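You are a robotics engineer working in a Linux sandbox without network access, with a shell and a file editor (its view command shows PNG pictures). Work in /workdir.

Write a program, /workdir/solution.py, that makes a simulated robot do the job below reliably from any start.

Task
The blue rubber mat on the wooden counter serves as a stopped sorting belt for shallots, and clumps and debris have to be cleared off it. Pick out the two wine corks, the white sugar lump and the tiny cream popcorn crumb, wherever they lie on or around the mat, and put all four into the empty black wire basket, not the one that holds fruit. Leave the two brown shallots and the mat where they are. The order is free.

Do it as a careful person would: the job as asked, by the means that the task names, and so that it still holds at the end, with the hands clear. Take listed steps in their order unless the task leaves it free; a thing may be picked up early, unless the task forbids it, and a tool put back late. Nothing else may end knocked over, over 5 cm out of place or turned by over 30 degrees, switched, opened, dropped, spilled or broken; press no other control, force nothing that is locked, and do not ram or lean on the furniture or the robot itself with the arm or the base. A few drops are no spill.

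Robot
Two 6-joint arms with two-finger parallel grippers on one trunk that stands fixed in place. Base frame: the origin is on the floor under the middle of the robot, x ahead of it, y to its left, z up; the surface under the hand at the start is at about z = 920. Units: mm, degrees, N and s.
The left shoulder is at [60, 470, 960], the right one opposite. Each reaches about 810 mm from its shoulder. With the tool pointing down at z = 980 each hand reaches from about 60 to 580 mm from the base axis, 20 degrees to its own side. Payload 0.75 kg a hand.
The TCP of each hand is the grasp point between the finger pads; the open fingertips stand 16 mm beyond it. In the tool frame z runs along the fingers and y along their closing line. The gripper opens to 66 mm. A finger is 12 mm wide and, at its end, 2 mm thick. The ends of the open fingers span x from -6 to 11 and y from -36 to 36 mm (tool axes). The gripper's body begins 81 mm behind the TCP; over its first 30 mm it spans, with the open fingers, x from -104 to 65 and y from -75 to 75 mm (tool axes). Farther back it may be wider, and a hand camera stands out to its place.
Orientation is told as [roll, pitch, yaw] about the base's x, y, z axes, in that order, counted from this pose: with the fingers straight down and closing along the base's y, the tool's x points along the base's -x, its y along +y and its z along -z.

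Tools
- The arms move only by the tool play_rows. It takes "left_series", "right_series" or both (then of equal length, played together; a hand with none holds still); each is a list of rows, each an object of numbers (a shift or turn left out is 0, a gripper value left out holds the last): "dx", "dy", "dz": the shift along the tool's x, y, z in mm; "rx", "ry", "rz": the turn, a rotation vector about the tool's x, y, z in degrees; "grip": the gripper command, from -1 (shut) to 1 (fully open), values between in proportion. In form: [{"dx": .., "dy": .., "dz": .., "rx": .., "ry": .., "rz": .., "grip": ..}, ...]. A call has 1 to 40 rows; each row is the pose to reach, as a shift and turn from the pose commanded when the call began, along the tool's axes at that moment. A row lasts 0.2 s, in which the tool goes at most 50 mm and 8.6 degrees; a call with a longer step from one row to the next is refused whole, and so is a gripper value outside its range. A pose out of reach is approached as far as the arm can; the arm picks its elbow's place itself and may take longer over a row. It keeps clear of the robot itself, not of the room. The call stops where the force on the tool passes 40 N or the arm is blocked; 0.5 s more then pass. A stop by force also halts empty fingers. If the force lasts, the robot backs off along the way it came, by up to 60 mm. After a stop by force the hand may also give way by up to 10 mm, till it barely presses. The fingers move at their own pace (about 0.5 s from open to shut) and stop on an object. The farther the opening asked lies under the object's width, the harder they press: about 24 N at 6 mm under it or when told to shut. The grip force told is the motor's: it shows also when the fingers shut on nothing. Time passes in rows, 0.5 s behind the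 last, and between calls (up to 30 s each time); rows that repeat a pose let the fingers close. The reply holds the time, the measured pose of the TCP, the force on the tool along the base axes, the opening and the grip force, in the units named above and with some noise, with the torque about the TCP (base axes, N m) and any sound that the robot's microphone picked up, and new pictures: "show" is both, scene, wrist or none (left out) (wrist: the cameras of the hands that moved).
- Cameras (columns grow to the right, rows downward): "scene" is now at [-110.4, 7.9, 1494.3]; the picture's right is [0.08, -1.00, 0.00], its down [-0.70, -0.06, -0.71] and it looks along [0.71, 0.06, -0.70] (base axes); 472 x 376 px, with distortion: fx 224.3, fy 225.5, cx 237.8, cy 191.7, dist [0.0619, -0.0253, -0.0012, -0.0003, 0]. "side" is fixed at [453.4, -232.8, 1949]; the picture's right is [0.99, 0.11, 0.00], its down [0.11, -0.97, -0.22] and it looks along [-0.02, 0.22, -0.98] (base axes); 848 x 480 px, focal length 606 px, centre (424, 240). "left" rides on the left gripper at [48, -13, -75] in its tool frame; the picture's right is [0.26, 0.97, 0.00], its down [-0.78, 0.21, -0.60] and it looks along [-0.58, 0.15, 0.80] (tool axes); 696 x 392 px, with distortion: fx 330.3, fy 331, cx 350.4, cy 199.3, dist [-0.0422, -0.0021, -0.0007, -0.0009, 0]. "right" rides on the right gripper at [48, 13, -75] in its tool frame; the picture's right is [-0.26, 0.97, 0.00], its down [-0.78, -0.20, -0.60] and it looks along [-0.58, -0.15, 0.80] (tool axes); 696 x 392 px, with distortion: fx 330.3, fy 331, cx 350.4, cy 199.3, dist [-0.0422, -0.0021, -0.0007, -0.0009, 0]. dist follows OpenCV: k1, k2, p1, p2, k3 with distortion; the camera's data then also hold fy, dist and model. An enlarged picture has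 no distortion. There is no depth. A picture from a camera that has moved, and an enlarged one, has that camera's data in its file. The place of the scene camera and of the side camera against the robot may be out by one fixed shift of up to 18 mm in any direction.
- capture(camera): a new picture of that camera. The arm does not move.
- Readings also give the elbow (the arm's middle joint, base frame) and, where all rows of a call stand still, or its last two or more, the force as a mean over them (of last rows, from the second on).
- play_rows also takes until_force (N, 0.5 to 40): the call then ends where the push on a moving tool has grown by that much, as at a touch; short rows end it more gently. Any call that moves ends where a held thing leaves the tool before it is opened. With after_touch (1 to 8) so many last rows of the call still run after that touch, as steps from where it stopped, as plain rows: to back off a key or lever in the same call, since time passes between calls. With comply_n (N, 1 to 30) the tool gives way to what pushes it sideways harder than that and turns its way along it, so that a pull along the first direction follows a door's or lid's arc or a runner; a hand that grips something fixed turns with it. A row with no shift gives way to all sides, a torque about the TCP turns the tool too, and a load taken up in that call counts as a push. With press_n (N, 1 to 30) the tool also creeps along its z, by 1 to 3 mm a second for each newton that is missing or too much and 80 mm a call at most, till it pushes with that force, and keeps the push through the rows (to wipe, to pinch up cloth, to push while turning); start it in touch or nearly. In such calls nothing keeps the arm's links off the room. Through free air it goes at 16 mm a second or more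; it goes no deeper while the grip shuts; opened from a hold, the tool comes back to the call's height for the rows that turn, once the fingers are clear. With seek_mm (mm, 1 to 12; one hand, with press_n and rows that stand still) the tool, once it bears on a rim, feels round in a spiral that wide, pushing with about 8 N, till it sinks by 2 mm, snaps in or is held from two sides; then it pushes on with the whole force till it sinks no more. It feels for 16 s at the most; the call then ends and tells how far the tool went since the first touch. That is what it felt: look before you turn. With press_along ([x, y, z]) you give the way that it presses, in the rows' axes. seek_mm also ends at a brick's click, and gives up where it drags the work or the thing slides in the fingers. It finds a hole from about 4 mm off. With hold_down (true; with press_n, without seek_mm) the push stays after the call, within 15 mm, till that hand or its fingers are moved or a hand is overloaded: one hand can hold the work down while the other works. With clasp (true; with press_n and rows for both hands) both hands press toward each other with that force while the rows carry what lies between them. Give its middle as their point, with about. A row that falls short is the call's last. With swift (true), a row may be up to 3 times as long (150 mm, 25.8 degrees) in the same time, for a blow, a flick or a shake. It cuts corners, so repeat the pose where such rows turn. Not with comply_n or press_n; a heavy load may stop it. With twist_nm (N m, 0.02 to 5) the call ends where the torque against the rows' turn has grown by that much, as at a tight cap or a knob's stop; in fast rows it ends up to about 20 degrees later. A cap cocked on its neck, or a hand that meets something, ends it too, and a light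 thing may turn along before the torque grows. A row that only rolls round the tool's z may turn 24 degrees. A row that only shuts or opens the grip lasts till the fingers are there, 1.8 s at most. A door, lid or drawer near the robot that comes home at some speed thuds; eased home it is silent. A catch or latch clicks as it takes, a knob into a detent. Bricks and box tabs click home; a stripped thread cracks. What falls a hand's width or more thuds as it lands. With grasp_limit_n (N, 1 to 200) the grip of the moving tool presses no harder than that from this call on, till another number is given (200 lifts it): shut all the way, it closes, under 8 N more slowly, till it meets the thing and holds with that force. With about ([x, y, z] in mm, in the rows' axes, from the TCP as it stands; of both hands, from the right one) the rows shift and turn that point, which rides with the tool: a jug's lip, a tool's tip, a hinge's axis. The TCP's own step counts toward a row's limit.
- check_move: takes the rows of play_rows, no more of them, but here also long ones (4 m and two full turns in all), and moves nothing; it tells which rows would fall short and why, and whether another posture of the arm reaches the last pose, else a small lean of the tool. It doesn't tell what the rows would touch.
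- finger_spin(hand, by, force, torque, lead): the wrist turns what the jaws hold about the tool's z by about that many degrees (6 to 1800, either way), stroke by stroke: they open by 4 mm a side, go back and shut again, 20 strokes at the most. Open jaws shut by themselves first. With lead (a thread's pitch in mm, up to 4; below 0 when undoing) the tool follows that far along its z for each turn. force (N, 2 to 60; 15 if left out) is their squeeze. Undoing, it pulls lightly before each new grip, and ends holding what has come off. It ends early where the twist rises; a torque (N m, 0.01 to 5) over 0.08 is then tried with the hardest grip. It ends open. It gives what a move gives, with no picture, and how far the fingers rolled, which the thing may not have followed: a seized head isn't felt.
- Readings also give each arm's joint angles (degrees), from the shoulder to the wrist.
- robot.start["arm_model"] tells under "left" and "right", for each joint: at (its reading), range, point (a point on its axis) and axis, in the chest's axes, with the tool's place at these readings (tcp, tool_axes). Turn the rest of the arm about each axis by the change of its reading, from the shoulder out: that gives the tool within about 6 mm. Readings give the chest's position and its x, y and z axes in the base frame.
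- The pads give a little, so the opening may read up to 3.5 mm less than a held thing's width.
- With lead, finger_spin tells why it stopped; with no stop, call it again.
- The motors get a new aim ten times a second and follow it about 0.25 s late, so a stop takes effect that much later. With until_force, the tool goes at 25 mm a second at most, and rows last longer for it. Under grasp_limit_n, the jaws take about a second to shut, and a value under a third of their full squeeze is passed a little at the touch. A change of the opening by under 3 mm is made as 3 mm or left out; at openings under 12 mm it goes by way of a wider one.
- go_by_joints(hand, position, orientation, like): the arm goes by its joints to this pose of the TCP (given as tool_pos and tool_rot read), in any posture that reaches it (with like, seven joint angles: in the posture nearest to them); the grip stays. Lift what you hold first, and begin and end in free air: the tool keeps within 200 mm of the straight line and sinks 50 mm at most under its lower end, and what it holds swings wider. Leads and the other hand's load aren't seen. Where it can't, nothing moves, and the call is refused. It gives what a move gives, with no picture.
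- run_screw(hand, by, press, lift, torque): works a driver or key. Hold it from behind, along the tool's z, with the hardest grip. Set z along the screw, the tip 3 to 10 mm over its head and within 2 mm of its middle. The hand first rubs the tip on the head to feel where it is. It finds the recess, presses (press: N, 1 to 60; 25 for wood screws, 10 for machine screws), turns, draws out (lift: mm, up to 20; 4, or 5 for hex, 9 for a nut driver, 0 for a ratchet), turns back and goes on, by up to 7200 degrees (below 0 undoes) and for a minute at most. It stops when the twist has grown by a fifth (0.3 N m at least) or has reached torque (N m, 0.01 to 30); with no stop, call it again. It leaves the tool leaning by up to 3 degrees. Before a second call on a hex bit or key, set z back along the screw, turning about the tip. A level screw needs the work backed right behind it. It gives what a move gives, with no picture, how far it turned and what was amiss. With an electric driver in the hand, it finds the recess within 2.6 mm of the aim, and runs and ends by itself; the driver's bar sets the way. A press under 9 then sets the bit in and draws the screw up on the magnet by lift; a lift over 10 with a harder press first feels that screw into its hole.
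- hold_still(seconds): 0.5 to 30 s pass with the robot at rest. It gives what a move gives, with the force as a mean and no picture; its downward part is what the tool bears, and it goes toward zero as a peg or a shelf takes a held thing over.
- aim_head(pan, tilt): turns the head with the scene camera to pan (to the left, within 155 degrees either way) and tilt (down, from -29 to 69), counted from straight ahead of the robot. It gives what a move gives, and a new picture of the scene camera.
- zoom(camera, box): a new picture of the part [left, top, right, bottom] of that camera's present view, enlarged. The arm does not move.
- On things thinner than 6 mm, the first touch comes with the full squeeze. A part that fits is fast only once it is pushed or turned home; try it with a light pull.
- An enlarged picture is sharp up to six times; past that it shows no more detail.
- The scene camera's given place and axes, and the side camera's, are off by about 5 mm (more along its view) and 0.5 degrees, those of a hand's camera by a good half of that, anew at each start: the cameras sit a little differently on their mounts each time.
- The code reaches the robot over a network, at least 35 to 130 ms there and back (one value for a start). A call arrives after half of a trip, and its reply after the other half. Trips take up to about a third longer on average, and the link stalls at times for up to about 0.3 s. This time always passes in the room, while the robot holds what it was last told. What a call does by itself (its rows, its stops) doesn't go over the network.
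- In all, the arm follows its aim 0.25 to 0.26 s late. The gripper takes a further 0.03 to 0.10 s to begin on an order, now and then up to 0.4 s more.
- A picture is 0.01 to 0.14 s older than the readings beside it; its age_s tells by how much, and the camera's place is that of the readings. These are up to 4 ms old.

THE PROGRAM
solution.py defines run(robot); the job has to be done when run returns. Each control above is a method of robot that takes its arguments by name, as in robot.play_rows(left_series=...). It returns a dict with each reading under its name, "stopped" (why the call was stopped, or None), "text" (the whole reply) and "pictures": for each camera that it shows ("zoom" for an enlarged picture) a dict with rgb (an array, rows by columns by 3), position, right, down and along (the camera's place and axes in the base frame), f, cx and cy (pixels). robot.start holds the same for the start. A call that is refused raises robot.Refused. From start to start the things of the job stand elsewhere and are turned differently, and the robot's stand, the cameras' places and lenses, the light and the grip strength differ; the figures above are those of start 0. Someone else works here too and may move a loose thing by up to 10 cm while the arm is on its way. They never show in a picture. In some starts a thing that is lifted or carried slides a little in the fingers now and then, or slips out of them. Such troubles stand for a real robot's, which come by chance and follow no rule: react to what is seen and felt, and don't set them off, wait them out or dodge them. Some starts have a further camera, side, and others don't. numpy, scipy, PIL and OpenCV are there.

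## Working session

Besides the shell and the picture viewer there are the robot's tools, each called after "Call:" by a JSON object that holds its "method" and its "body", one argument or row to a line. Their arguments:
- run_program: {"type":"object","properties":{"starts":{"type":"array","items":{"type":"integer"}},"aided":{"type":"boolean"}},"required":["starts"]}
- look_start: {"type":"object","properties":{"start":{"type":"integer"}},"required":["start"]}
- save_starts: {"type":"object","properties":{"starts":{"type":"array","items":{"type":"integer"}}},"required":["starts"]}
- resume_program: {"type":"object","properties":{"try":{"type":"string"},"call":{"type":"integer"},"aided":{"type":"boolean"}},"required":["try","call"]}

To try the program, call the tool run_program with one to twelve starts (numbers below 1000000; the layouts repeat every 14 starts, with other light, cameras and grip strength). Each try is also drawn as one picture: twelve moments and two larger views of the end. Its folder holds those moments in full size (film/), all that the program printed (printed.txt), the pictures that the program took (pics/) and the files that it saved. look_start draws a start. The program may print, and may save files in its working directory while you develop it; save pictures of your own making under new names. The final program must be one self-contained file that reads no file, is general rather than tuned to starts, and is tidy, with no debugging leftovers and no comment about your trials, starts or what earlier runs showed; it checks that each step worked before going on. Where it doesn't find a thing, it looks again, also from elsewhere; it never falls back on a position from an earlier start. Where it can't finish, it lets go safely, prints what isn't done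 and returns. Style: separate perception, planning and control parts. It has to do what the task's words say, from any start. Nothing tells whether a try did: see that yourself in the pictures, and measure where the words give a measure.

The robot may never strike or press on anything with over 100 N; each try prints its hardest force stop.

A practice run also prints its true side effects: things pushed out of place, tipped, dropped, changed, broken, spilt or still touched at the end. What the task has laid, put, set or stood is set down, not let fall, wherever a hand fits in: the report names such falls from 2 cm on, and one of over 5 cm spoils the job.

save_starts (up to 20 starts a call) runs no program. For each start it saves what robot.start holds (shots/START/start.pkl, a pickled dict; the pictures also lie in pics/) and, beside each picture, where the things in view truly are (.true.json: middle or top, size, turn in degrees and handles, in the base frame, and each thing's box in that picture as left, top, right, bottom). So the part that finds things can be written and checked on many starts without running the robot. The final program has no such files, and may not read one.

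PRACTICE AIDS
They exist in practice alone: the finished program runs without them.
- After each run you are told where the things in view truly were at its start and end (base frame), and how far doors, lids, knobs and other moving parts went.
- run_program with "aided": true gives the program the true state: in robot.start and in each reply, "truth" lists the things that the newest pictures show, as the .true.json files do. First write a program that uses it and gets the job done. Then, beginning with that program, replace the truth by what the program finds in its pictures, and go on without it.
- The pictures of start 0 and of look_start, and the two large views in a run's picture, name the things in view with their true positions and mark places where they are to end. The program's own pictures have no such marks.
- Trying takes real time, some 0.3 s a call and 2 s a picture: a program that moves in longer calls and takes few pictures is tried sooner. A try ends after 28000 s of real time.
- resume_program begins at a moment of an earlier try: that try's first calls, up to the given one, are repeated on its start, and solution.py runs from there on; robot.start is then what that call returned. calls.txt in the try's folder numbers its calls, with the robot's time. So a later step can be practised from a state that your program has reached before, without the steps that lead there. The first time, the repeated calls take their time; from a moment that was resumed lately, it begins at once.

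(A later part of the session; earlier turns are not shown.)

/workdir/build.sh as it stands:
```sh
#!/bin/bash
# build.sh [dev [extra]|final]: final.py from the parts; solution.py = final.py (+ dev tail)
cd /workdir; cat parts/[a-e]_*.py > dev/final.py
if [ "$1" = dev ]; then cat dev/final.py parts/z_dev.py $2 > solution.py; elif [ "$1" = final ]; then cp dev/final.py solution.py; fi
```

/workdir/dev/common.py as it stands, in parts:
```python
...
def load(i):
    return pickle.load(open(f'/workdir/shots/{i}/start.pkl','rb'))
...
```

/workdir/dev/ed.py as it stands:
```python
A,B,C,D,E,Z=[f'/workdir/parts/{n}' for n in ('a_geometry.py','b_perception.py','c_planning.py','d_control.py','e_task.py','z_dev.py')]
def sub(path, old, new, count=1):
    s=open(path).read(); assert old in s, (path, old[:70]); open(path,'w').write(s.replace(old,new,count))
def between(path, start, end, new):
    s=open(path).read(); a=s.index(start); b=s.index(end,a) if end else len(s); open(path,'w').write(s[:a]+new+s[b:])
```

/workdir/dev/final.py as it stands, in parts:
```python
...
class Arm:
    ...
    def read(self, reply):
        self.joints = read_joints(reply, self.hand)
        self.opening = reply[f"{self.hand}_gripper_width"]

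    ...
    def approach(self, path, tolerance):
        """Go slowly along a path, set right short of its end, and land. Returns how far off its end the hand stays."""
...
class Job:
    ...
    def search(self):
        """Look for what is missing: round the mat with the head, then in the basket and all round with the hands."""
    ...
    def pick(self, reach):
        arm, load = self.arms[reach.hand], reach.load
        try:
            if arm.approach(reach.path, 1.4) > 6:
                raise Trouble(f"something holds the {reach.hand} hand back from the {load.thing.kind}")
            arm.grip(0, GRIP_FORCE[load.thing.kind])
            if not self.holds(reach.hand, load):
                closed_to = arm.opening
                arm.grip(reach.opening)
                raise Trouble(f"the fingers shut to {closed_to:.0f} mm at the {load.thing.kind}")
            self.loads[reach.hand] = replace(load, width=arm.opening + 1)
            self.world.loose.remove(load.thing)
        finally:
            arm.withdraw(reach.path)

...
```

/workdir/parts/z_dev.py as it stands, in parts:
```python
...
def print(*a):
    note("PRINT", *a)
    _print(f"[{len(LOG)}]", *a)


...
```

Call:
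{"method": "run_program", "body": {
  "starts": [19,22,23,29]
}}

```text
start 19: the program ran to its end; ended at 461 s after 262 calls; force stops 0; side effects: none; picture: runs/009_start19/film.png
truly, at the start (base frame, mm): wine cork middle [485.0, 278.0, 944.0], turned -133.0 degrees; mesh basket middle [602.0, -30.0, 973.0], turned -90.0 degrees; wine cork middle [618.0, 129.0, 944.0], turned -7.0 degrees; popcorn crumb middle [573.0, 224.0, 928.0], turned -141.0 degrees; sugar lump middle [574.0, 134.0, 929.0], turned -104.0 degrees; shallot middle [463.0, 377.0, 937.0], turned -90.0 degrees; apple middle [603.0, -326.0, 956.0], turned -95.0 degrees; drying mat middle [542.0, 275.0, 921.0], turned -90.0 degrees; apple middle [644.0, -391.0, 957.0], turned -87.0 degrees; fruit basket middle [652.0, -335.0, 988.0], turned -90.0 degrees
truly, at the end (base frame, mm): wine cork middle [602.0, -55.0, 945.0], turned -161.0 degrees; mesh basket middle [603.0, -30.0, 973.0], turned -90.0 degrees; wine cork middle [591.0, -10.0, 945.0], turned 2.0 degrees; popcorn crumb middle [606.0, 0.0, 929.0], turned -135.0 degrees; sugar lump middle [623.0, -34.0, 930.0], turned -154.0 degrees; shallot middle [463.0, 377.0, 937.0], turned -90.0 degrees; drying mat middle [542.0, 275.0, 921.0], turned -90.0 degrees; apple middle [603.0, -326.0, 956.0], turned -95.0 degrees; apple middle [644.0, -391.0, 957.0], turned -87.0 degrees
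truly, parts that move: peninsula cabinet top drawer slides from 0 (shut) to 434 (open) mm: 0 at the start, 0 to 0 on the way, 0 at the end
[234] Setback: something holds the right hand back from the cork.
[263] Done: both corks, the sugar lump and the popcorn crumb are in the basket.
cpu 43 s, robot time 460 s, calls 263

start 22: the program ran to its end; ended at 408 s after 222 calls; force stops 0; side effects: none; picture: runs/009_start22/film.png
truly, at the start (base frame, mm): wine cork middle [428.0, 76.0, 944.0], turned -148.0 degrees; mesh basket middle [655.0, -80.0, 973.0], turned -90.0 degrees; wine cork middle [600.0, 210.0, 944.0], turned 41.0 degrees; popcorn crumb middle [496.0, 248.0, 928.0], turned -78.0 degrees; sugar lump middle [678.0, 117.0, 929.0], turned 11.0 degrees; apple middle [656.0, -376.0, 956.0], turned -95.0 degrees; shallot middle [516.0, 327.0, 937.0], turned -90.0 degrees; apple middle [697.0, -441.0, 957.0], turned -87.0 degrees; fruit basket middle [705.0, -385.0, 988.0], turned -90.0 degrees
truly, at the end (base frame, mm): wine cork middle [676.0, -95.0, 945.0], turned 155.0 degrees; mesh basket middle [655.0, -80.0, 973.0], turned -90.0 degrees; wine cork middle [646.0, -32.0, 945.0], turned 14.0 degrees; popcorn crumb middle [645.0, -61.0, 929.0], turned -33.0 degrees; sugar lump middle [662.0, -47.0, 930.0], turned -32.0 degrees; shallot middle [516.0, 327.0, 937.0], turned -90.0 degrees
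truly, parts that move: peninsula cabinet top drawer slides from 0 (shut) to 434 (open) mm: 0 at the start, 0 to 0 on the way, 0 at the end
[223] Done: both corks, the sugar lump and the popcorn crumb are in the basket.
cpu 39 s, robot time 408 s, calls 223

start 23: the program ran to its end; ended at 352 s after 201 calls; force stops 0; side effects: none; picture: runs/009_start23/film.png
truly, at the start (base frame, mm): wine cork middle [400.0, 52.0, 944.0], turned -90.0 degrees; mesh basket middle [610.0, -213.0, 973.0], turned -90.0 degrees; wine cork middle [496.0, 55.0, 944.0], turned -94.0 degrees; popcorn crumb middle [560.0, 57.0, 928.0], turned 167.0 degrees; sugar lump middle [514.0, 107.0, 929.0], turned -16.0 degrees; apple middle [611.0, -509.0, 956.0], turned -95.0 degrees; shallot middle [471.0, 194.0, 937.0], turned -90.0 degrees; fruit basket middle [660.0, -518.0, 988.0], turned -90.0 degrees; apple middle [652.0, -574.0, 957.0], turned -87.0 degrees; apple middle [669.0, -467.0, 959.0], turned -72.0 degrees
truly, at the end (base frame, mm): wine cork middle [587.0, -244.0, 945.0], turned -138.0 degrees; mesh basket middle [610.0, -213.0, 973.0], turned -90.0 degrees; wine cork middle [637.0, -196.0, 945.0], turned -112.0 degrees; popcorn crumb middle [606.0, -189.0, 929.0], turned -150.0 degrees; sugar lump middle [627.0, -232.0, 930.0], turned 24.0 degrees; apple middle [611.0, -509.0, 956.0], turned -95.0 degrees; shallot middle [472.0, 194.0, 937.0], turned -90.0 degrees; fruit basket middle [660.0, -518.0, 988.0], turned -90.0 degrees
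[202] Done: both corks, the sugar lump and the popcorn crumb are in the basket.
cpu 30 s, robot time 352 s, calls 202

start 29: the program ran to its end; ended at 390 s after 229 calls; force stops 0; side effects: none; picture: runs/009_start29/film.png
truly, at the start (base frame, mm): wine cork middle [392.0, 209.0, 944.0], turned 3.0 degrees; mesh basket middle [560.0, -102.0, 973.0], turned -90.0 degrees; wine cork middle [635.0, 243.0, 944.0], turned -170.0 degrees; popcorn crumb middle [379.0, 145.0, 928.0], turned -158.0 degrees; sugar lump middle [535.0, 141.0, 929.0], turned -24.0 degrees; shallot middle [421.0, 305.0, 937.0], turned -90.0 degrees; apple middle [561.0, -398.0, 956.0], turned -95.0 degrees; drying mat middle [500.0, 203.0, 921.0], turned -90.0 degrees; apple middle [602.0, -463.0, 957.0], turned -87.0 degrees; fruit basket middle [610.0, -407.0, 988.0], turned -90.0 degrees; apple middle [619.0, -356.0, 959.0], turned -72.0 degrees; orange middle [664.0, -415.0, 961.0], turned -91.0 degrees; shallot middle [624.0, 309.0, 936.0], turned -90.0 degrees
truly, at the end (base frame, mm): wine cork middle [553.0, -131.0, 945.0], turned -50.0 degrees; mesh basket middle [560.0, -102.0, 973.0], turned -90.0 degrees; wine cork middle [526.0, -87.0, 945.0], turned 176.0 degrees; popcorn crumb middle [553.0, -74.0, 929.0], turned -177.0 degrees; sugar lump middle [586.0, -112.0, 930.0], turned -53.0 degrees; shallot middle [421.0, 305.0, 937.0], turned -90.0 degrees; apple middle [561.0, -398.0, 956.0], turned -95.0 degrees; apple middle [602.0, -463.0, 957.0], turned -87.0 degrees; fruit basket middle [610.0, -407.0, 988.0], turned -90.0 degrees; apple middle [619.0, -356.0, 959.0], turned -72.0 degrees; drying mat middle [500.0, 203.0, 921.0],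 turned -90.0 degrees
[230] Done: both corks, the sugar lump and the popcorn crumb are in the basket.
cpu 32 s, robot time 390 s, calls 230
```

View /workdir/runs/009_start19/film.png

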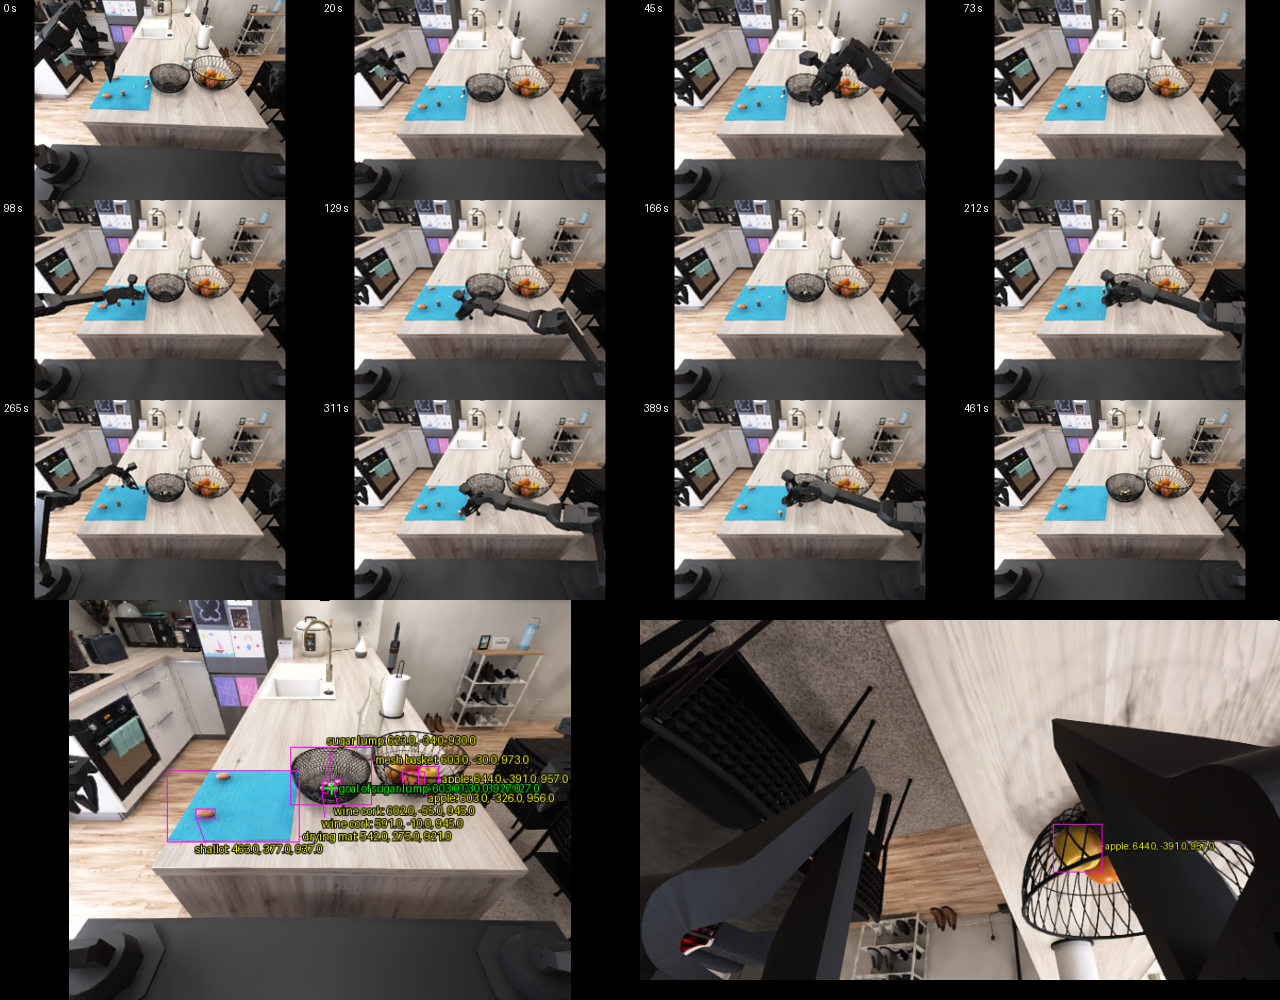

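```bash
cd /workdir; grep -v "follow" runs/009_start19/log.txt | cut -c1-220; grep -E "^\[2[23][0-9]" runs/009_start19/log.txt | cut -c1-200
```

```text
[  5    3.5] find_work Mat(centre=array([547. , 276.9]), yaw=np.float64(-0.16577356553461448)) basket [606.  -29.1] fruit [ 645.6 -331.5] head [ 0.   0.  -2.6 -0.1 -0.1  0. ]
[  7    3.5] found Counte cork(625,131 y0 s0.90) sugar(580,136 y171 s0.90) popco(580,228 y0 s0.84) cork(492,281 y0 s0.92) shall(468,378 y84 s0.76) shall(671,382 y90 s0.91)
[  7    3.5] survey MAP cork(625,131 y0 s0.90) sugar(580,136 y171 s0.90) popco(580,228 y0 s0.84) cork(492,281 y0 s0.92) shall(468,378 y84 s0.76) shall(671,382 y90 s0.91) | stored 
[ 25   33.5] found Counte cork(624,130 y0 s0.92) sugar(579,136 y165 s0.85) popco(578,228 y0 s0.84) cork(490,280 y0 s0.93) shall(469,380 y84 s0.92) shall(671,383 y90 s0.89)
[ 25   33.5] found Counte shall(468,380 y81 s0.94)
[ 25   33.5] found Counte sugar(580,134 y162 s0.82) popco(579,225 y0 s0.87) shall(671,383 y99 s0.91) popco(502,233 y0 s0.63)
[ 25   33.5] found Counte sugar(579,135 y165 s0.93) popco(578,227 y0 s0.83) shall(671,384 y93 s0.87) sugar(628,128 y156 s0.58)
[ 25   33.5] found Counte cork(625,131 y0 s0.93) cork(491,281 y0 s0.93) shall(469,376 y78 s0.81) sugar(581,136 y165 s0.90) popco(580,228 y0 s0.81)
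[ 25   33.5] found Counte cork(491,280 y0 s0.94)
[ 25   33.5] calibrate left [ 0.3 -0.3 -0.1 -1.8  1.9 -0.7 11.3  5.   0.8 -0.2  0.4  0.3 -0.2  0.7  0.1 -0.1 -0. ] good 6/6
[ 44   63.8] found Counte shall(673,384 y90 s0.83) sugar(581,138 y174 s0.80) cork(491,281 y0 s0.88) popco(580,228 y0 s0.74) shall(467,377 y93 s0.75)
[ 44   63.8] found Counte sugar(580,137 y168 s0.86) cork(492,283 y0 s0.89) shall(467,376 y93 s0.74)
[ 44   63.8] found Counte cork(623,131 y0 s0.84) sugar(582,137 y174 s0.87) cork(492,283 y0 s0.91) popco(582,229 y0 s0.78) shall(468,378 y90 s0.83) shall(681,386 y156 s0.70)
[ 44   63.8] found Counte cork(626,132 y0 s0.87) sugar(581,138 y171 s0.88) cork(492,283 y0 s0.92) popco(581,229 y0 s0.80) shall(468,377 y93 s0.72) shall(671,381 y87 s0.80)
[ 44   63.8] found Counte shall(671,379 y75 s0.74)
[ 44   63.8] found Counte popco(580,228 y0 s0.82) sugar(580,137 y168 s0.68) shall(672,380 y84 s0.83)
[ 44   63.8] calibrate right [ 0.8  0.1  0.4 -3.4 -1.4  1.6 -0.8  7.   3.4 -0.3 -0.4  3.3  1.6 -2.4  0.2 -0.1 -0. ] good 6/6
[ 47   73.3] found Counte cork(625,131 y0 s0.90) cork(492,281 y0 s0.92) popco(580,228 y0 s0.83) shall(671,382 y90 s0.91) sugar(580,136 y171 s0.90) shall(469,379 y84 s0.76)
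[ 47   73.3] survey MAP cork(625,131 y0 s0.90) cork(492,281 y0 s0.92) popco(580,228 y0 s0.83) shall(671,382 y90 s0.91) sugar(580,136 y171 s0.90) shall(469,379 y84 s0.76) | stored 
[ 47   73.3] next_transfer taker right cost 21.0 diff 8.8
[ 47   73.3] >line_up left sugar(580,136 y171 s0.90) yaw -15 lean 49 open 41 bend 75 cost 6.4
[ 52   84.0] found Counte popco(581,229 y0 s0.77) sugar(581,136 y168 s0.92) cork(610,131 y0 s0.68)
[ 53   85.8] REACH left sugar(581,136 y168 s0.92) yaw -17 lean 49 open 40 bend 75 cost 5.6 tcp [578.6 136.5 940.9]
[ 57   92.3] approach left err [-1.  -0.9  1. ] joints [ 0.  -0.2 -0.1 -1.6 -0.   1.9] force [13.7, -12.5, -3.6]
[ 58   95.1] grip left (0, 12) width 17.5 force 9.0
[ 63  101.6] REACH left sugar(401,132 y153 s0.92) yaw -32 lean 46 open 30 bend 106 cost 9.6 tcp [399.8 132.5 942.8]
[ 65  105.1] approach left err [ 0.2  0.1 -0.7] joints [ 0.4  0.  -0.  -1.8 -0.6  2.6] force [-2.0, -0.5, 4.3]
[ 66  106.3] grip left (30.5,) width 30.4 force 0.1
[ 70  113.0] found Counte cork(625,131 y0 s0.90) cork(492,281 y0 s0.92) shall(671,382 y90 s0.90) shall(469,379 y84 s0.76) popco(580,228 y0 s0.84) sugar(402,132 y150 s0.93)
[ 70  113.0] survey MAP cork(625,131 y0 s0.90) cork(492,281 y0 s0.92) shall(671,382 y90 s0.90) shall(469,379 y84 s0.76) popco(580,228 y0 s0.84) sugar(402,132 y150 s0.93) | stored 
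[ 70  113.0] next_transfer taker None cost 8.7 diff 1.7
[ 70  113.0] >line_up right sugar(402,132 y150 s0.93) yaw 60 lean 40 open 53 bend 39 cost 1.7
[ 72  120.4] sight_basket [607.  -29.1] 0.36 from [606.  -29.1]
[ 75  123.9] found Counte sugar(403,134 y147 s0.94) popco(584,232 y0 s0.70)
[ 76  125.9] REACH right sugar(403,134 y147 s0.94) yaw 58 lean 40 open 53 bend 38 cost 1.9 tcp [401.4 131.8 941.7]
[ 80  132.4] approach right err [-0.3  0.1  1.4] joints [ 0.  -0.1 -0.1 -0.   0.2  0. ] force [-13.9, -24.2, -0.7]
[ 81  135.4] grip right (0, 12) width 26.4 force 10.1
[ 86  145.1] REACH right sugar(631,-30 y122 s0.94) yaw 33 lean 45 open 39 bend 27 cost 7.0 tcp [629.2 -33.1 949. ]
[ 89  151.1] approach right err [-0.7 -0.   0.2] joints [ 0.  -0.2  0.4 -0.1 -0.2  0.1] force [4.7, 2.3, 6.9]
[ 90  152.5] grip right (39.4,) width 39.3 force 0.2
[ 95  161.7] found Basket sugar(633,-30 y111 s0.61)
[ 95  161.7] see_basket STORED sugar(633,-30 y111 s0.61)
[ 98  165.9] found Counte cork(625,131 y0 s0.90) cork(492,281 y0 s0.92) shall(671,382 y90 s0.90) shall(468,378 y84 s0.76) popco(580,228 y0 s0.83)
[ 98  165.9] survey MAP cork(625,131 y0 s0.90) cork(492,281 y0 s0.92) shall(671,382 y90 s0.90) shall(468,378 y84 s0.76) popco(580,228 y0 s0.83) | stored sugar(633,-30 y111 s0.61)
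[ 98  165.9] next_transfer taker right cost 17.3 diff 1.5
[ 98  165.9] >line_up left popco(580,228 y0 s0.83) yaw -25 lean 19 open 37 bend 57 cost 0.0
[103  174.8] found Counte shall(671,384 y93 s0.86) popco(578,228 y0 s0.82)
[104  176.0] REACH left popco(578,228 y0 s0.82) yaw -25 lean 19 open 37 bend 57 cost 0.0 tcp [578.4 227.9 941.8]
[107  181.6] approach left err [-0.9 -0.3  0.4] joints [-0.1 -0.2  0.3  0.3 -0.2 -0.4] force [4.9, -2.2, 7.2]
[108  185.7] grip left (0, 10) width 10.6 force 11.6
[113  192.5] REACH left popco(399,130 y158 s0.82) yaw -47 lean 19 open 24 bend 84 cost 8.6 tcp [399.3 130.2 942.7]
[115  196.3] approach left err [ 0.2  1.2 -0.4] joints [ 0.   0.  -0.1  0.3  0.3 -0.2] force [1.4, 0.0, 7.0]
[116  197.7] grip left (23.6,) width 23.4 force 0.1
[120  204.0] found Counte cork(625,131 y0 s0.90) cork(492,281 y0 s0.92) shall(468,378 y84 s0.76) shall(671,382 y90 s0.90) popco(400,133 y158 s0.85)
[120  204.0] survey MAP cork(625,131 y0 s0.90) cork(492,281 y0 s0.92) shall(468,378 y84 s0.76) shall(671,382 y90 s0.90) popco(400,133 y158 s0.85) | stored sugar(633,-30 y111 s0.61)
[120  204.0] next_transfer taker None cost 12.6 diff 1.7
[120  204.0] >line_up right popco(400,133 y158 s0.85) yaw 60 lean 40 open 37 bend 38 cost 1.7
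[122  211.9] sight_basket [607.  -29.1] 0.34 from [606.  -29.1]
[125  215.3] found Counte popco(401,134 y158 s0.81)
[126  216.9] REACH right popco(401,134 y158 s0.81) yaw 60 lean 40 open 37 bend 38 cost 1.8 tcp [399.8 132.3 941.7]
[129  222.2] approach right err [-0.2 -1.2  1.3] joints [-0.  -0.6  1.  -0.1 -0.8  0.2] force [16.8, 29.4, 2.8]
[130  225.4] grip right (0, 10) width 8.6 force 13.6
[135  235.1] REACH right popco(611,5 y142 s0.81) yaw 44 lean 47 open 22 bend 25 cost 10.7 tcp [608.1   2.  953.8]
[137  240.2] approach right err [ 1.2  1.2 -0.8] joints [ 0.1  0.3 -0.2 -0.1 -0.5 -0.1] force [-3.9, -2.3, 3.1]
[138  241.6] grip right (21.6,) width 21.7 force 0.0
[143  251.1] found Basket popco(612,5 y142 s0.86) sugar(632,-30 y111 s0.61)
[143  251.1] see_basket STORED popco(612,5 y142 s0.86) sugar(632,-30 y111 s0.61)
[146  255.3] found Counte cork(625,131 y0 s0.90) cork(492,281 y0 s0.92) shall(468,378 y84 s0.76) shall(671,382 y90 s0.91)
[146  255.3] survey MAP cork(625,131 y0 s0.90) cork(492,281 y0 s0.92) shall(468,378 y84 s0.76) shall(671,382 y90 s0.91) | stored popco(612,5 y142 s0.86) sugar(632,-30 y111 s0.61)
[146  255.3] next_transfer taker right cost 19.5 diff 3.8
[146  255.3] >line_up left cork(625,131 y0 s0.90) yaw -65 lean 39 open 48 bend 39 cost 1.8
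[151  265.1] found Counte cork(623,129 y0 s0.91)
[152  266.4] REACH left cork(623,129 y0 s0.91) yaw -66 lean 40 open 47 bend 40 cost 2.0 tcp [624.4 126.7 950.1]
[159  276.6] approach left err [1.6 0.3 5.8] joints [ 0.1 -0.  -0.9  0.   0.6  0. ] force [1.0, -0.1, 2.9]
[160  279.2] grip left (0, 14) width 20.3 force 13.1
[165  286.0] REACH left cork(398,129 y22 s0.91) yaw -44 lean 39 open 33 bend 100 cost 9.0 tcp [400.  126.8 951.1]
[168  291.1] approach left err [ 1.7 -1.6  3.5] joints [ 0.1 -0.2 -0.   0.  -0.8 -0.1] force [3.6, -6.3, 10.8]
[169  292.3] grip left (33.3,) width 33.2 force 0.1
[173  298.7] found Counte cork(492,281 y0 s0.92) shall(468,378 y84 s0.76) shall(671,382 y90 s0.91) cork(400,128 y22 s0.94)
[173  298.7] survey MAP cork(492,281 y0 s0.92) shall(468,378 y84 s0.76) shall(671,382 y90 s0.91) cork(400,128 y22 s0.94) | stored popco(612,5 y142 s0.86) sugar(632,-30 y111 s0.61)
[173  298.7] next_transfer taker None cost 13.2 diff 2.7
[173  298.7] >line_up right cork(400,128 y22 s0.94) yaw 60 lean 44 open 48 bend 43 cost 2.7
[175  305.6] sight_basket [607.  -30.1] 0.38 from [606.  -29.1]
[178  309.1] found Counte cork(400,130 y22 s0.95)
[179  310.7] REACH right cork(400,130 y22 s0.95) yaw 60 lean 42 open 48 bend 39 cost 2.0 tcp [401.7 133.  949.9]
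[181  314.8] approach right err [-0.3  0.8 -0.1] joints [ 0.1  0.3 -0.6 -0.2  0.4 -0.2] force [-15.6, -25.1, -3.6]
[182  317.8] grip right (0, 14) width 18.4 force 12.1
[187  326.5] REACH right cork(596,-7 y13 s0.95) yaw 51 lean 46 open 31 bend 29 cost 11.1 tcp [597.4  -4.7 963.3]
[189  331.2] approach right err [1.4 0.4 0.7] joints [ 0.   0.2 -0.5 -0.2 -0.   0.2] force [4.6, 1.6, 5.5]
[190  332.6] grip right (31.4,) width 31.4 force 0.0
[195  341.7] found Basket cork(597,-7 y13 s0.84) sugar(632,-30 y111 s0.61)
[195  341.7] see_basket STORED cork(597,-7 y13 s0.84) sugar(632,-30 y111 s0.61) popco(612,5 y142 s0.86)
[198  345.9] found Counte cork(492,281 y0 s0.92) shall(468,378 y84 s0.76) shall(671,382 y90 s0.90)
[198  345.9] survey MAP cork(492,281 y0 s0.92) shall(468,378 y84 s0.76) shall(671,382 y90 s0.90) | stored cork(597,-7 y13 s0.84) sugar(632,-30 y111 s0.61) popco(612,5 y142 s0.86)
[198  345.9] next_transfer taker right cost 18.8 diff 1.9
[198  345.9] >line_up left cork(492,281 y0 s0.92) yaw -24 lean 1 open 48 bend 58 cost 0.0
[203  354.1] found Counte cork(490,280 y0 s0.94)
[204  355.5] REACH left cork(490,280 y0 s0.94) yaw -24 lean 1 open 48 bend 58 cost 0.0 tcp [492.5 279.  948.1]
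[208  362.0] approach left err [-0.4  0.3  0.2] joints [ 0.   0.  -0.1  0.   0.3 -0.1] force [-15.5, 7.3, -3.3]
[209  364.6] grip left (0, 14) width 20.9 force 13.0
[214  371.3] REACH left cork(399,130 y158 s0.94) yaw -46 lean 1 open 34 bend 63 cost 8.6 tcp [401.1 127.6 949.1]
[216  375.1] approach left err [ 0.6 -1.8  0.7] joints [-0.   0.1 -0.3 -0.1 -0.1  0.2] force [-12.8, 13.8, -2.8]
[217  376.4] grip left (33.9,) width 33.8 force 0.1
[221  382.8] found Counte shall(468,378 y84 s0.76) shall(671,382 y90 s0.90) cork(401,128 y158 s0.94)
[221  382.8] survey MAP shall(468,378 y84 s0.76) shall(671,382 y90 s0.90) cork(401,128 y158 s0.94) | stored cork(597,-7 y13 s0.84) sugar(632,-30 y111 s0.61) popco(612,5 y142 s0.86)
[221  382.8] next_transfer taker None cost 13.7 diff 1.9
[221  382.8] >line_up right cork(401,128 y158 s0.94) yaw 60 lean 41 open 48 bend 38 cost 1.9
[223  389.5] sight_basket [607.  -29.1] 0.33 from [606.  -29.1]
[226  393.0] found Counte cork(401,129 y158 s0.96)
[227  394.3] REACH right cork(401,129 y158 s0.96) yaw 60 lean 41 open 48 bend 38 cost 1.9 tcp [402.8 131.9 949.9]
[233  403.2] approach right err [-0.5 -2.8 -5.7] joints [-0.1  0.2  0.2  0.   0.8  0.2] force [16.6, 27.6, -0.2]
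[234  405.6] PRINT Setback: something holds the right hand back from the cork.
[237  410.9] found Counte shall(468,378 y84 s0.77) shall(671,382 y90 s0.90) cork(401,128 y158 s0.94)
[237  410.9] survey MAP shall(468,378 y84 s0.77) shall(671,382 y90 s0.90) cork(401,128 y158 s0.94) | stored cork(597,-7 y13 s0.84) sugar(632,-30 y111 s0.61) popco(612,5 y142 s0.86)
[237  410.9] next_transfer taker None cost 15.9 diff 5.1
[237  410.9] >line_up right cork(401,128 y158 s0.94) yaw 31 lean 47 open 47 bend 35 cost 5.1
[242  421.2] found Counte cork(403,129 y158 s0.96)
[243  422.6] REACH right cork(403,129 y158 s0.96) yaw 31 lean 47 open 48 bend 35 cost 5.2 tcp [406.6 131.3 949.4]
[246  428.0] approach right err [0.  0.3 1. ] joints [ 0.   0.1 -0.4  0.   0.3 -0.3] force [-12.1, -27.2, -3.0]
[247  430.7] grip right (0, 14) width 18.1 force 12.9
[252  440.3] REACH right cork(612,-52 y156 s0.96) yaw 30 lean 40 open 31 bend 30 cost 10.7 tcp [617. -50. 953.]
[254  445.4] approach right err [-0.1  1.2  0.9] joints [ 0.1 -0.3  0.6  0.1 -0.9  0.1] force [6.7, 4.8, 7.9]
[255  446.8] grip right (31.1,) width 31.0 force 0.1
[260  456.1] found Basket cork(596,-8 y13 s0.83) cork(611,-52 y0 s0.74) popco(632,-20 y0 s0.69)
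[260  456.1] see_basket STORED cork(596,-8 y13 s0.83) cork(611,-52 y0 s0.74) popco(632,-20 y0 s0.69) sugar(632,-30 y111 s0.61)
[263  460.3] found Counte shall(468,378 y84 s0.76) shall(671,382 y90 s0.90)
[263  460.3] survey MAP shall(468,378 y84 s0.76) shall(671,382 y90 s0.90) | stored cork(596,-8 y13 s0.83) cork(611,-52 y0 s0.74) popco(632,-20 y0 s0.69) sugar(632,-30 y111 s0.61)
[263  460.3] PRINT Done: both corks, the sugar lump and the popcorn crumb are in the basket.
[221  382.8] found Counte shall(468,378 y84 s0.76) shall(671,382 y90 s0.90) cork(401,128 y158 s0.94)
[221  382.8] survey MAP shall(468,378 y84 s0.76) shall(671,382 y90 s0.90) cork(401,128 y158 s0.94) | stored cork(597,-7 y13 s0.84) sugar(632,-30 y111 s0.61) popco(612,5 y142 s0.86)
[221  382.8] next_transfer taker None cost 13.7 diff 1.9
[221  382.8] >line_up right cork(401,128 y158 s0.94) yaw 60 lean 41 open 48 bend 38 cost 1.9
[222  389.5] follow right to [ 374.4   70.6 1077.5] err [ 1.4 -0.7  2. ] F [-10.8, -20.0, -6.8] w 47.1
[223  389.5] sight_basket [607.  -29.1] 0.33 from [606.  -29.1]
[224  391.8] follow right to [ 379.2   78.6 1006. ] err [-0.3  0.3 -5.1] F [-3.9, -7.2, 0.6] w 47.1
[226  393.0] found Counte cork(401,129 y158 s0.96)
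[227  394.3] follow right to [ 379.    79.3 1005.9] err [0.1 0.7 1.1] F [-0.9, -2.3, -9.5] w 47.1
[227  394.3] REACH right cork(401,129 y158 s0.96) yaw 60 lean 41 open 48 bend 38 cost 1.9 tcp [402.8 131.9 949.9]
[228  397.1] follow right to [402.2 119.2 953.7] err [-1.5  0.5  3.7] F [-15.7, -26.0, -4.7] w 47.1
[229  398.3] follow right to [402.2 119.2 953.7] err [ 2.2 -1.   0.7] F [-12.4, -19.9, -2.6] w 47.1
[230  399.4] follow right to [402.2 119.2 953.7] err [ 1.1 -0.4  0.9] F [2.4, 2.4, 5.8] w 47.1
[231  400.8] follow right to [404.  122.3 949.7] err [-1.2 -0.4 -1.4] F [-14.0, -22.8, -2.4] w 47.1
[232  402.0] follow right to [404.  122.3 949.7] err [0.6 2.4 1. ] F [-2.2, -2.9, 2.7] w 47.1
[233  403.2] follow right to [404.  122.3 949.7] err [-0.5 -2.8 -5.7] F [16.6, 27.6, -0.2] w 47.1
[233  403.2] approach right err [-0.5 -2.8 -5.7] joints [-0.1  0.2  0.2  0.   0.8  0.2] force [16.6, 27.6, -0.2]
[234  405.6] follow right to [ 379.    79.3 1005.9] err [ 0.8  0.5 -0.6] F [13.5, 23.2, 1.6] w 47.1
[234  405.6] PRINT Setback: something holds the right hand back from the cork.
[235  410.9] follow right to [ 260. -470. 1160.] err [-1.4 -0.9 -0.6] F [4.9, 1.4, 5.6] w 47.1
[237  410.9] found Counte shall(468,378 y84 s0.77) shall(671,382 y90 s0.90) cork(401,128 y158 s0.94)
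[237  410.9] survey MAP shall(468,378 y84 s0.77) shall(671,382 y90 s0.90) cork(401,128 y158 s0.94) | stored cork(597,-7 y13 s0.84) sugar(632,-30 y111 s0.61) popco(612,5 y142 s0.86)
[237  410.9] next_transfer taker None cost 15.9 diff 5.1
[237  410.9] >line_up right cork(401,128 y158 s0.94) yaw 31 lean 47 open 47 bend 35 cost 5.1
[238  417.7] follow right to [ 357.7   80.1 1078. ] err [ 0.2  2.2 -2.9] F [-8.5, -22.7, -7.0] w 47.1
```

```bash
cd /workdir/dev && cat > land.py <<'EOF'
import sys,re,glob,numpy as np
for f in sorted(sum((glob.glob(f'../runs/{a}*/log.txt') for a in sys.argv[1:]),[])):
    L=open(f).read().split('\n'); print(f)
    for i,l in enumerate(L):
        if ' REACH ' in l:
            j=i+1; seq=[]; last=None
            while j<len(L) and 'approach' not in L[j] and 'PRINT' not in L[j]:
                m=re.search(r'follow \w+ to \[(.*?)\] err \[(.*?)\]',L[j])
                if m:
                    if last and last!=m[1]: seq.append('|')
                    last=m[1]; seq.append('(%s)'%','.join(m[2].split()))
                j+=1
            pick=j+1<len(L) and ('(0,' in L[j+1] or 'grip' not in L[j+1])
            if pick: print(l[:5],*l.split('REACH ')[1].split()[:2],re.search(r'bend \d+',l)[0],' '.join(seq), L[j+1].split('width')[-1][:6] if 'width' in L[j+1] else 'FAIL')
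EOF
python3 land.py 009
```

```text
../runs/009_start19/log.txt
[ 53  left sugar(581,136 bend 75 (-0.4,-0.2,2.8) (0.6,-0.2,0.7) | (1.6,-0.6,1.1) (-1.,-0.9,1.)  17.5 
[ 76  right sugar(403,134 bend 38 (1.6,-1.9,-0.5) (-0.2,0.5,0.1) | (-0.6,-0.,1.4) (-0.3,0.1,1.4)  26.4 
[104  left popco(578,228 bend 57 (-0.3,0.8,-1.1) | (1.7,-0.6,4.5) (-0.9,-0.3,0.4)  10.6 
[126  right popco(401,134 bend 38 (-0.1,0.5,0.8) | (0.1,2.5,1.6) (-0.2,-1.2,1.3)  8.6 f
[152  left cork(623,129 bend 40 (-1.4,-3.,2.2) (-1.,-0.5,-2.1) (0.1,-0.7,4.2) (0.4,0.9,-1.6) | (1.,-0.8,3.3) (-2.,0.5,-6.7) (1.6,0.3,5.8)  20.3 
[179  right cork(400,130 bend 39 (-0.9,0.2,-0.3) | (-0.3,0.8,-0.1)  18.4 
[204  left cork(490,280 bend 58 (1.5,0.8,1.3) (0.,-0.8,-1.1) | (-2.,-0.2,-1.5) (-0.4,0.3,0.2)  20.9 
[227  right cork(401,129 bend 38 (-1.5,0.5,3.7) (2.2,-1.,0.7) (1.1,-0.4,0.9) | (-1.2,-0.4,-1.4) (0.6,2.4,1.) (-0.5,-2.8,-5.7) FAIL
[243  right cork(403,129 bend 35 (-1.5,0.6,1.5) (0.7,-0.5,-0.1) | (0.,0.3,1.)  18.1 
../runs/009_start22/log.txt
[ 53  right cork(441,80 bend 39 (-0.2,0.3,2.2) (0.,0.5,-0.2) | (1.4,-0.9,1.2) (-0.2,0.2,0.4)  19.4 
[ 80  left sugar(691,117 bend 39 (1.6,-0.5,3.) (-0.,1.5,-2.5) (-1.,-0.4,-1.) | (0.4,-0.2,3.4) (0.9,0.5,0.5)  27.4 
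[104  right sugar(457,83 bend 39 (-0.9,-0.5,-1.1) | (0.9,0.8,2.4) (0.9,0.8,2.3) (0.1,-0.2,2.4)  17.5 
[132  left popco(508,248 bend 55 (-0.1,-0.2,4.4) (0.3,-0.7,-0.6) | (0.5,0.7,-0.1)  9.1 f
[154  right popco(459,83 bend 42 (-0.4,0.6,0.5) | (1.2,0.4,2.3) (1.5,0.9,2.) (0.3,0.1,2.1)  10.6 
[181  left cork(613,211 bend 45 (0.2,0.2,1.1) | (0.2,-0.2,2.3) (0.2,-0.1,0.4)  20.9 
[203  right cork(462,81 bend 39 (1.3,-1.8,-0.1) (0.3,1.4,0.8) | (0.,0.1,0.6)  18.6 
../runs/009_start23/log.txt
[ 52  left popco(561,65 bend 39 (-1.1,-0.3,4.6) (1.6,-0.3,0.6) | (0.3,-0.3,1.4) (-0.1,-0.5,1.1)  10.8 
[ 75  right popco(434,-25 bend 56 (-0.5,0.1,4.) (-0.8,-0.9,-2.3) (1.5,0.4,0.6) | (0.4,-1.,1.5) (1.1,0.9,1.5)  8.6 f
[104  left sugar(514,114 bend 34 (1.1,-1.,1.8) (-0.1,0.1,-0.8) | (0.,2.,0.9) (0.1,1.9,0.8)  17.4 
[127  right sugar(427,-20 bend 57 (1.3,-0.5,-1.7) (-1.3,0.6,-1.6) (0.7,-0.4,-0.5) | (-0.7,-0.9,3.) (0.3,0.2,1.2)  26.4 
[155  right cork(497,65 bend 37 (1.,-1.3,0.7) | (0.4,0.5,-0.2)  18.7 
[180  right cork(401,61 bend 42 (-1.2,0.3,2.1) (0.9,-0.3,0.3) | (-0.6,-1.1,-2.9) (1.3,1.,2.9) (0.5,-0.6,-0.9)  20.9 
../runs/009_start29/log.txt
[ 53  left sugar(547,141 bend 47 (-0.3,0.6,2.9) (0.5,-0.4,1.2) | (0.1,-0.6,1.2)  26.4 
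[ 75  right sugar(378,69 bend 42 (1.4,0.7,6.3) (-0.2,-1.5,-4.4) (0.5,1.1,0.6) | (-1.3,-0.1,0.2)  17.4 
[102  right popco(393,147 bend 38 (1.5,1.6,3.) (-1.7,-0.9,-2.8) (1.2,1.1,4.3) (0.,-1.1,-3.4) | (0.,-0.,2.5) (0.,0.1,0.3)  13.6 
[131  left cork(405,209 bend 71 (-0.,0.2,2.5) (-1.,0.,-1.8) (1.2,0.4,0.9) | (1.1,-0.6,1.8) (-1.1,-0.7,-0.4)  20.9 
[155  right cork(379,70 bend 41 (2.4,-0.6,3.6) (-0.7,1.4,3.2) (-1.,-0.1,-0.6) | (-0.2,-0.9,-3.8) (1.1,2.2,1.9) (-0.3,-2.6,-3.1)  20.9 
[184  left cork(648,241 bend 40 (0.8,-0.2,1.2) | (1.,0.6,3.) (-0.6,0.5,-2.7) (0.3,0.6,-1.9)  20.9 
[207  right cork(378,70 bend 41 (0.8,-0.6,3.3) (1.5,0.2,-2.6) (-1.,-0.4,-1.4) | (0.9,0.9,-1.6) (0.1,-1.3,1.7) (0.5,1.9,2.4)  20.9 
```

```bash
cd /workdir/dev && cat > e1.py <<'EOF'
from ed import *
sub(E,'''        try:
            if arm.approach(reach.path, 1.4) > 6:''','''        tolerance = 1 + 0.06 * load.thing.shape.height
        try:
            if arm.approach(reach.path, tolerance) > tolerance + 4.5:''')
EOF
python3 e1.py && cd .. && ./build.sh dev
```

```text
(no output)
```

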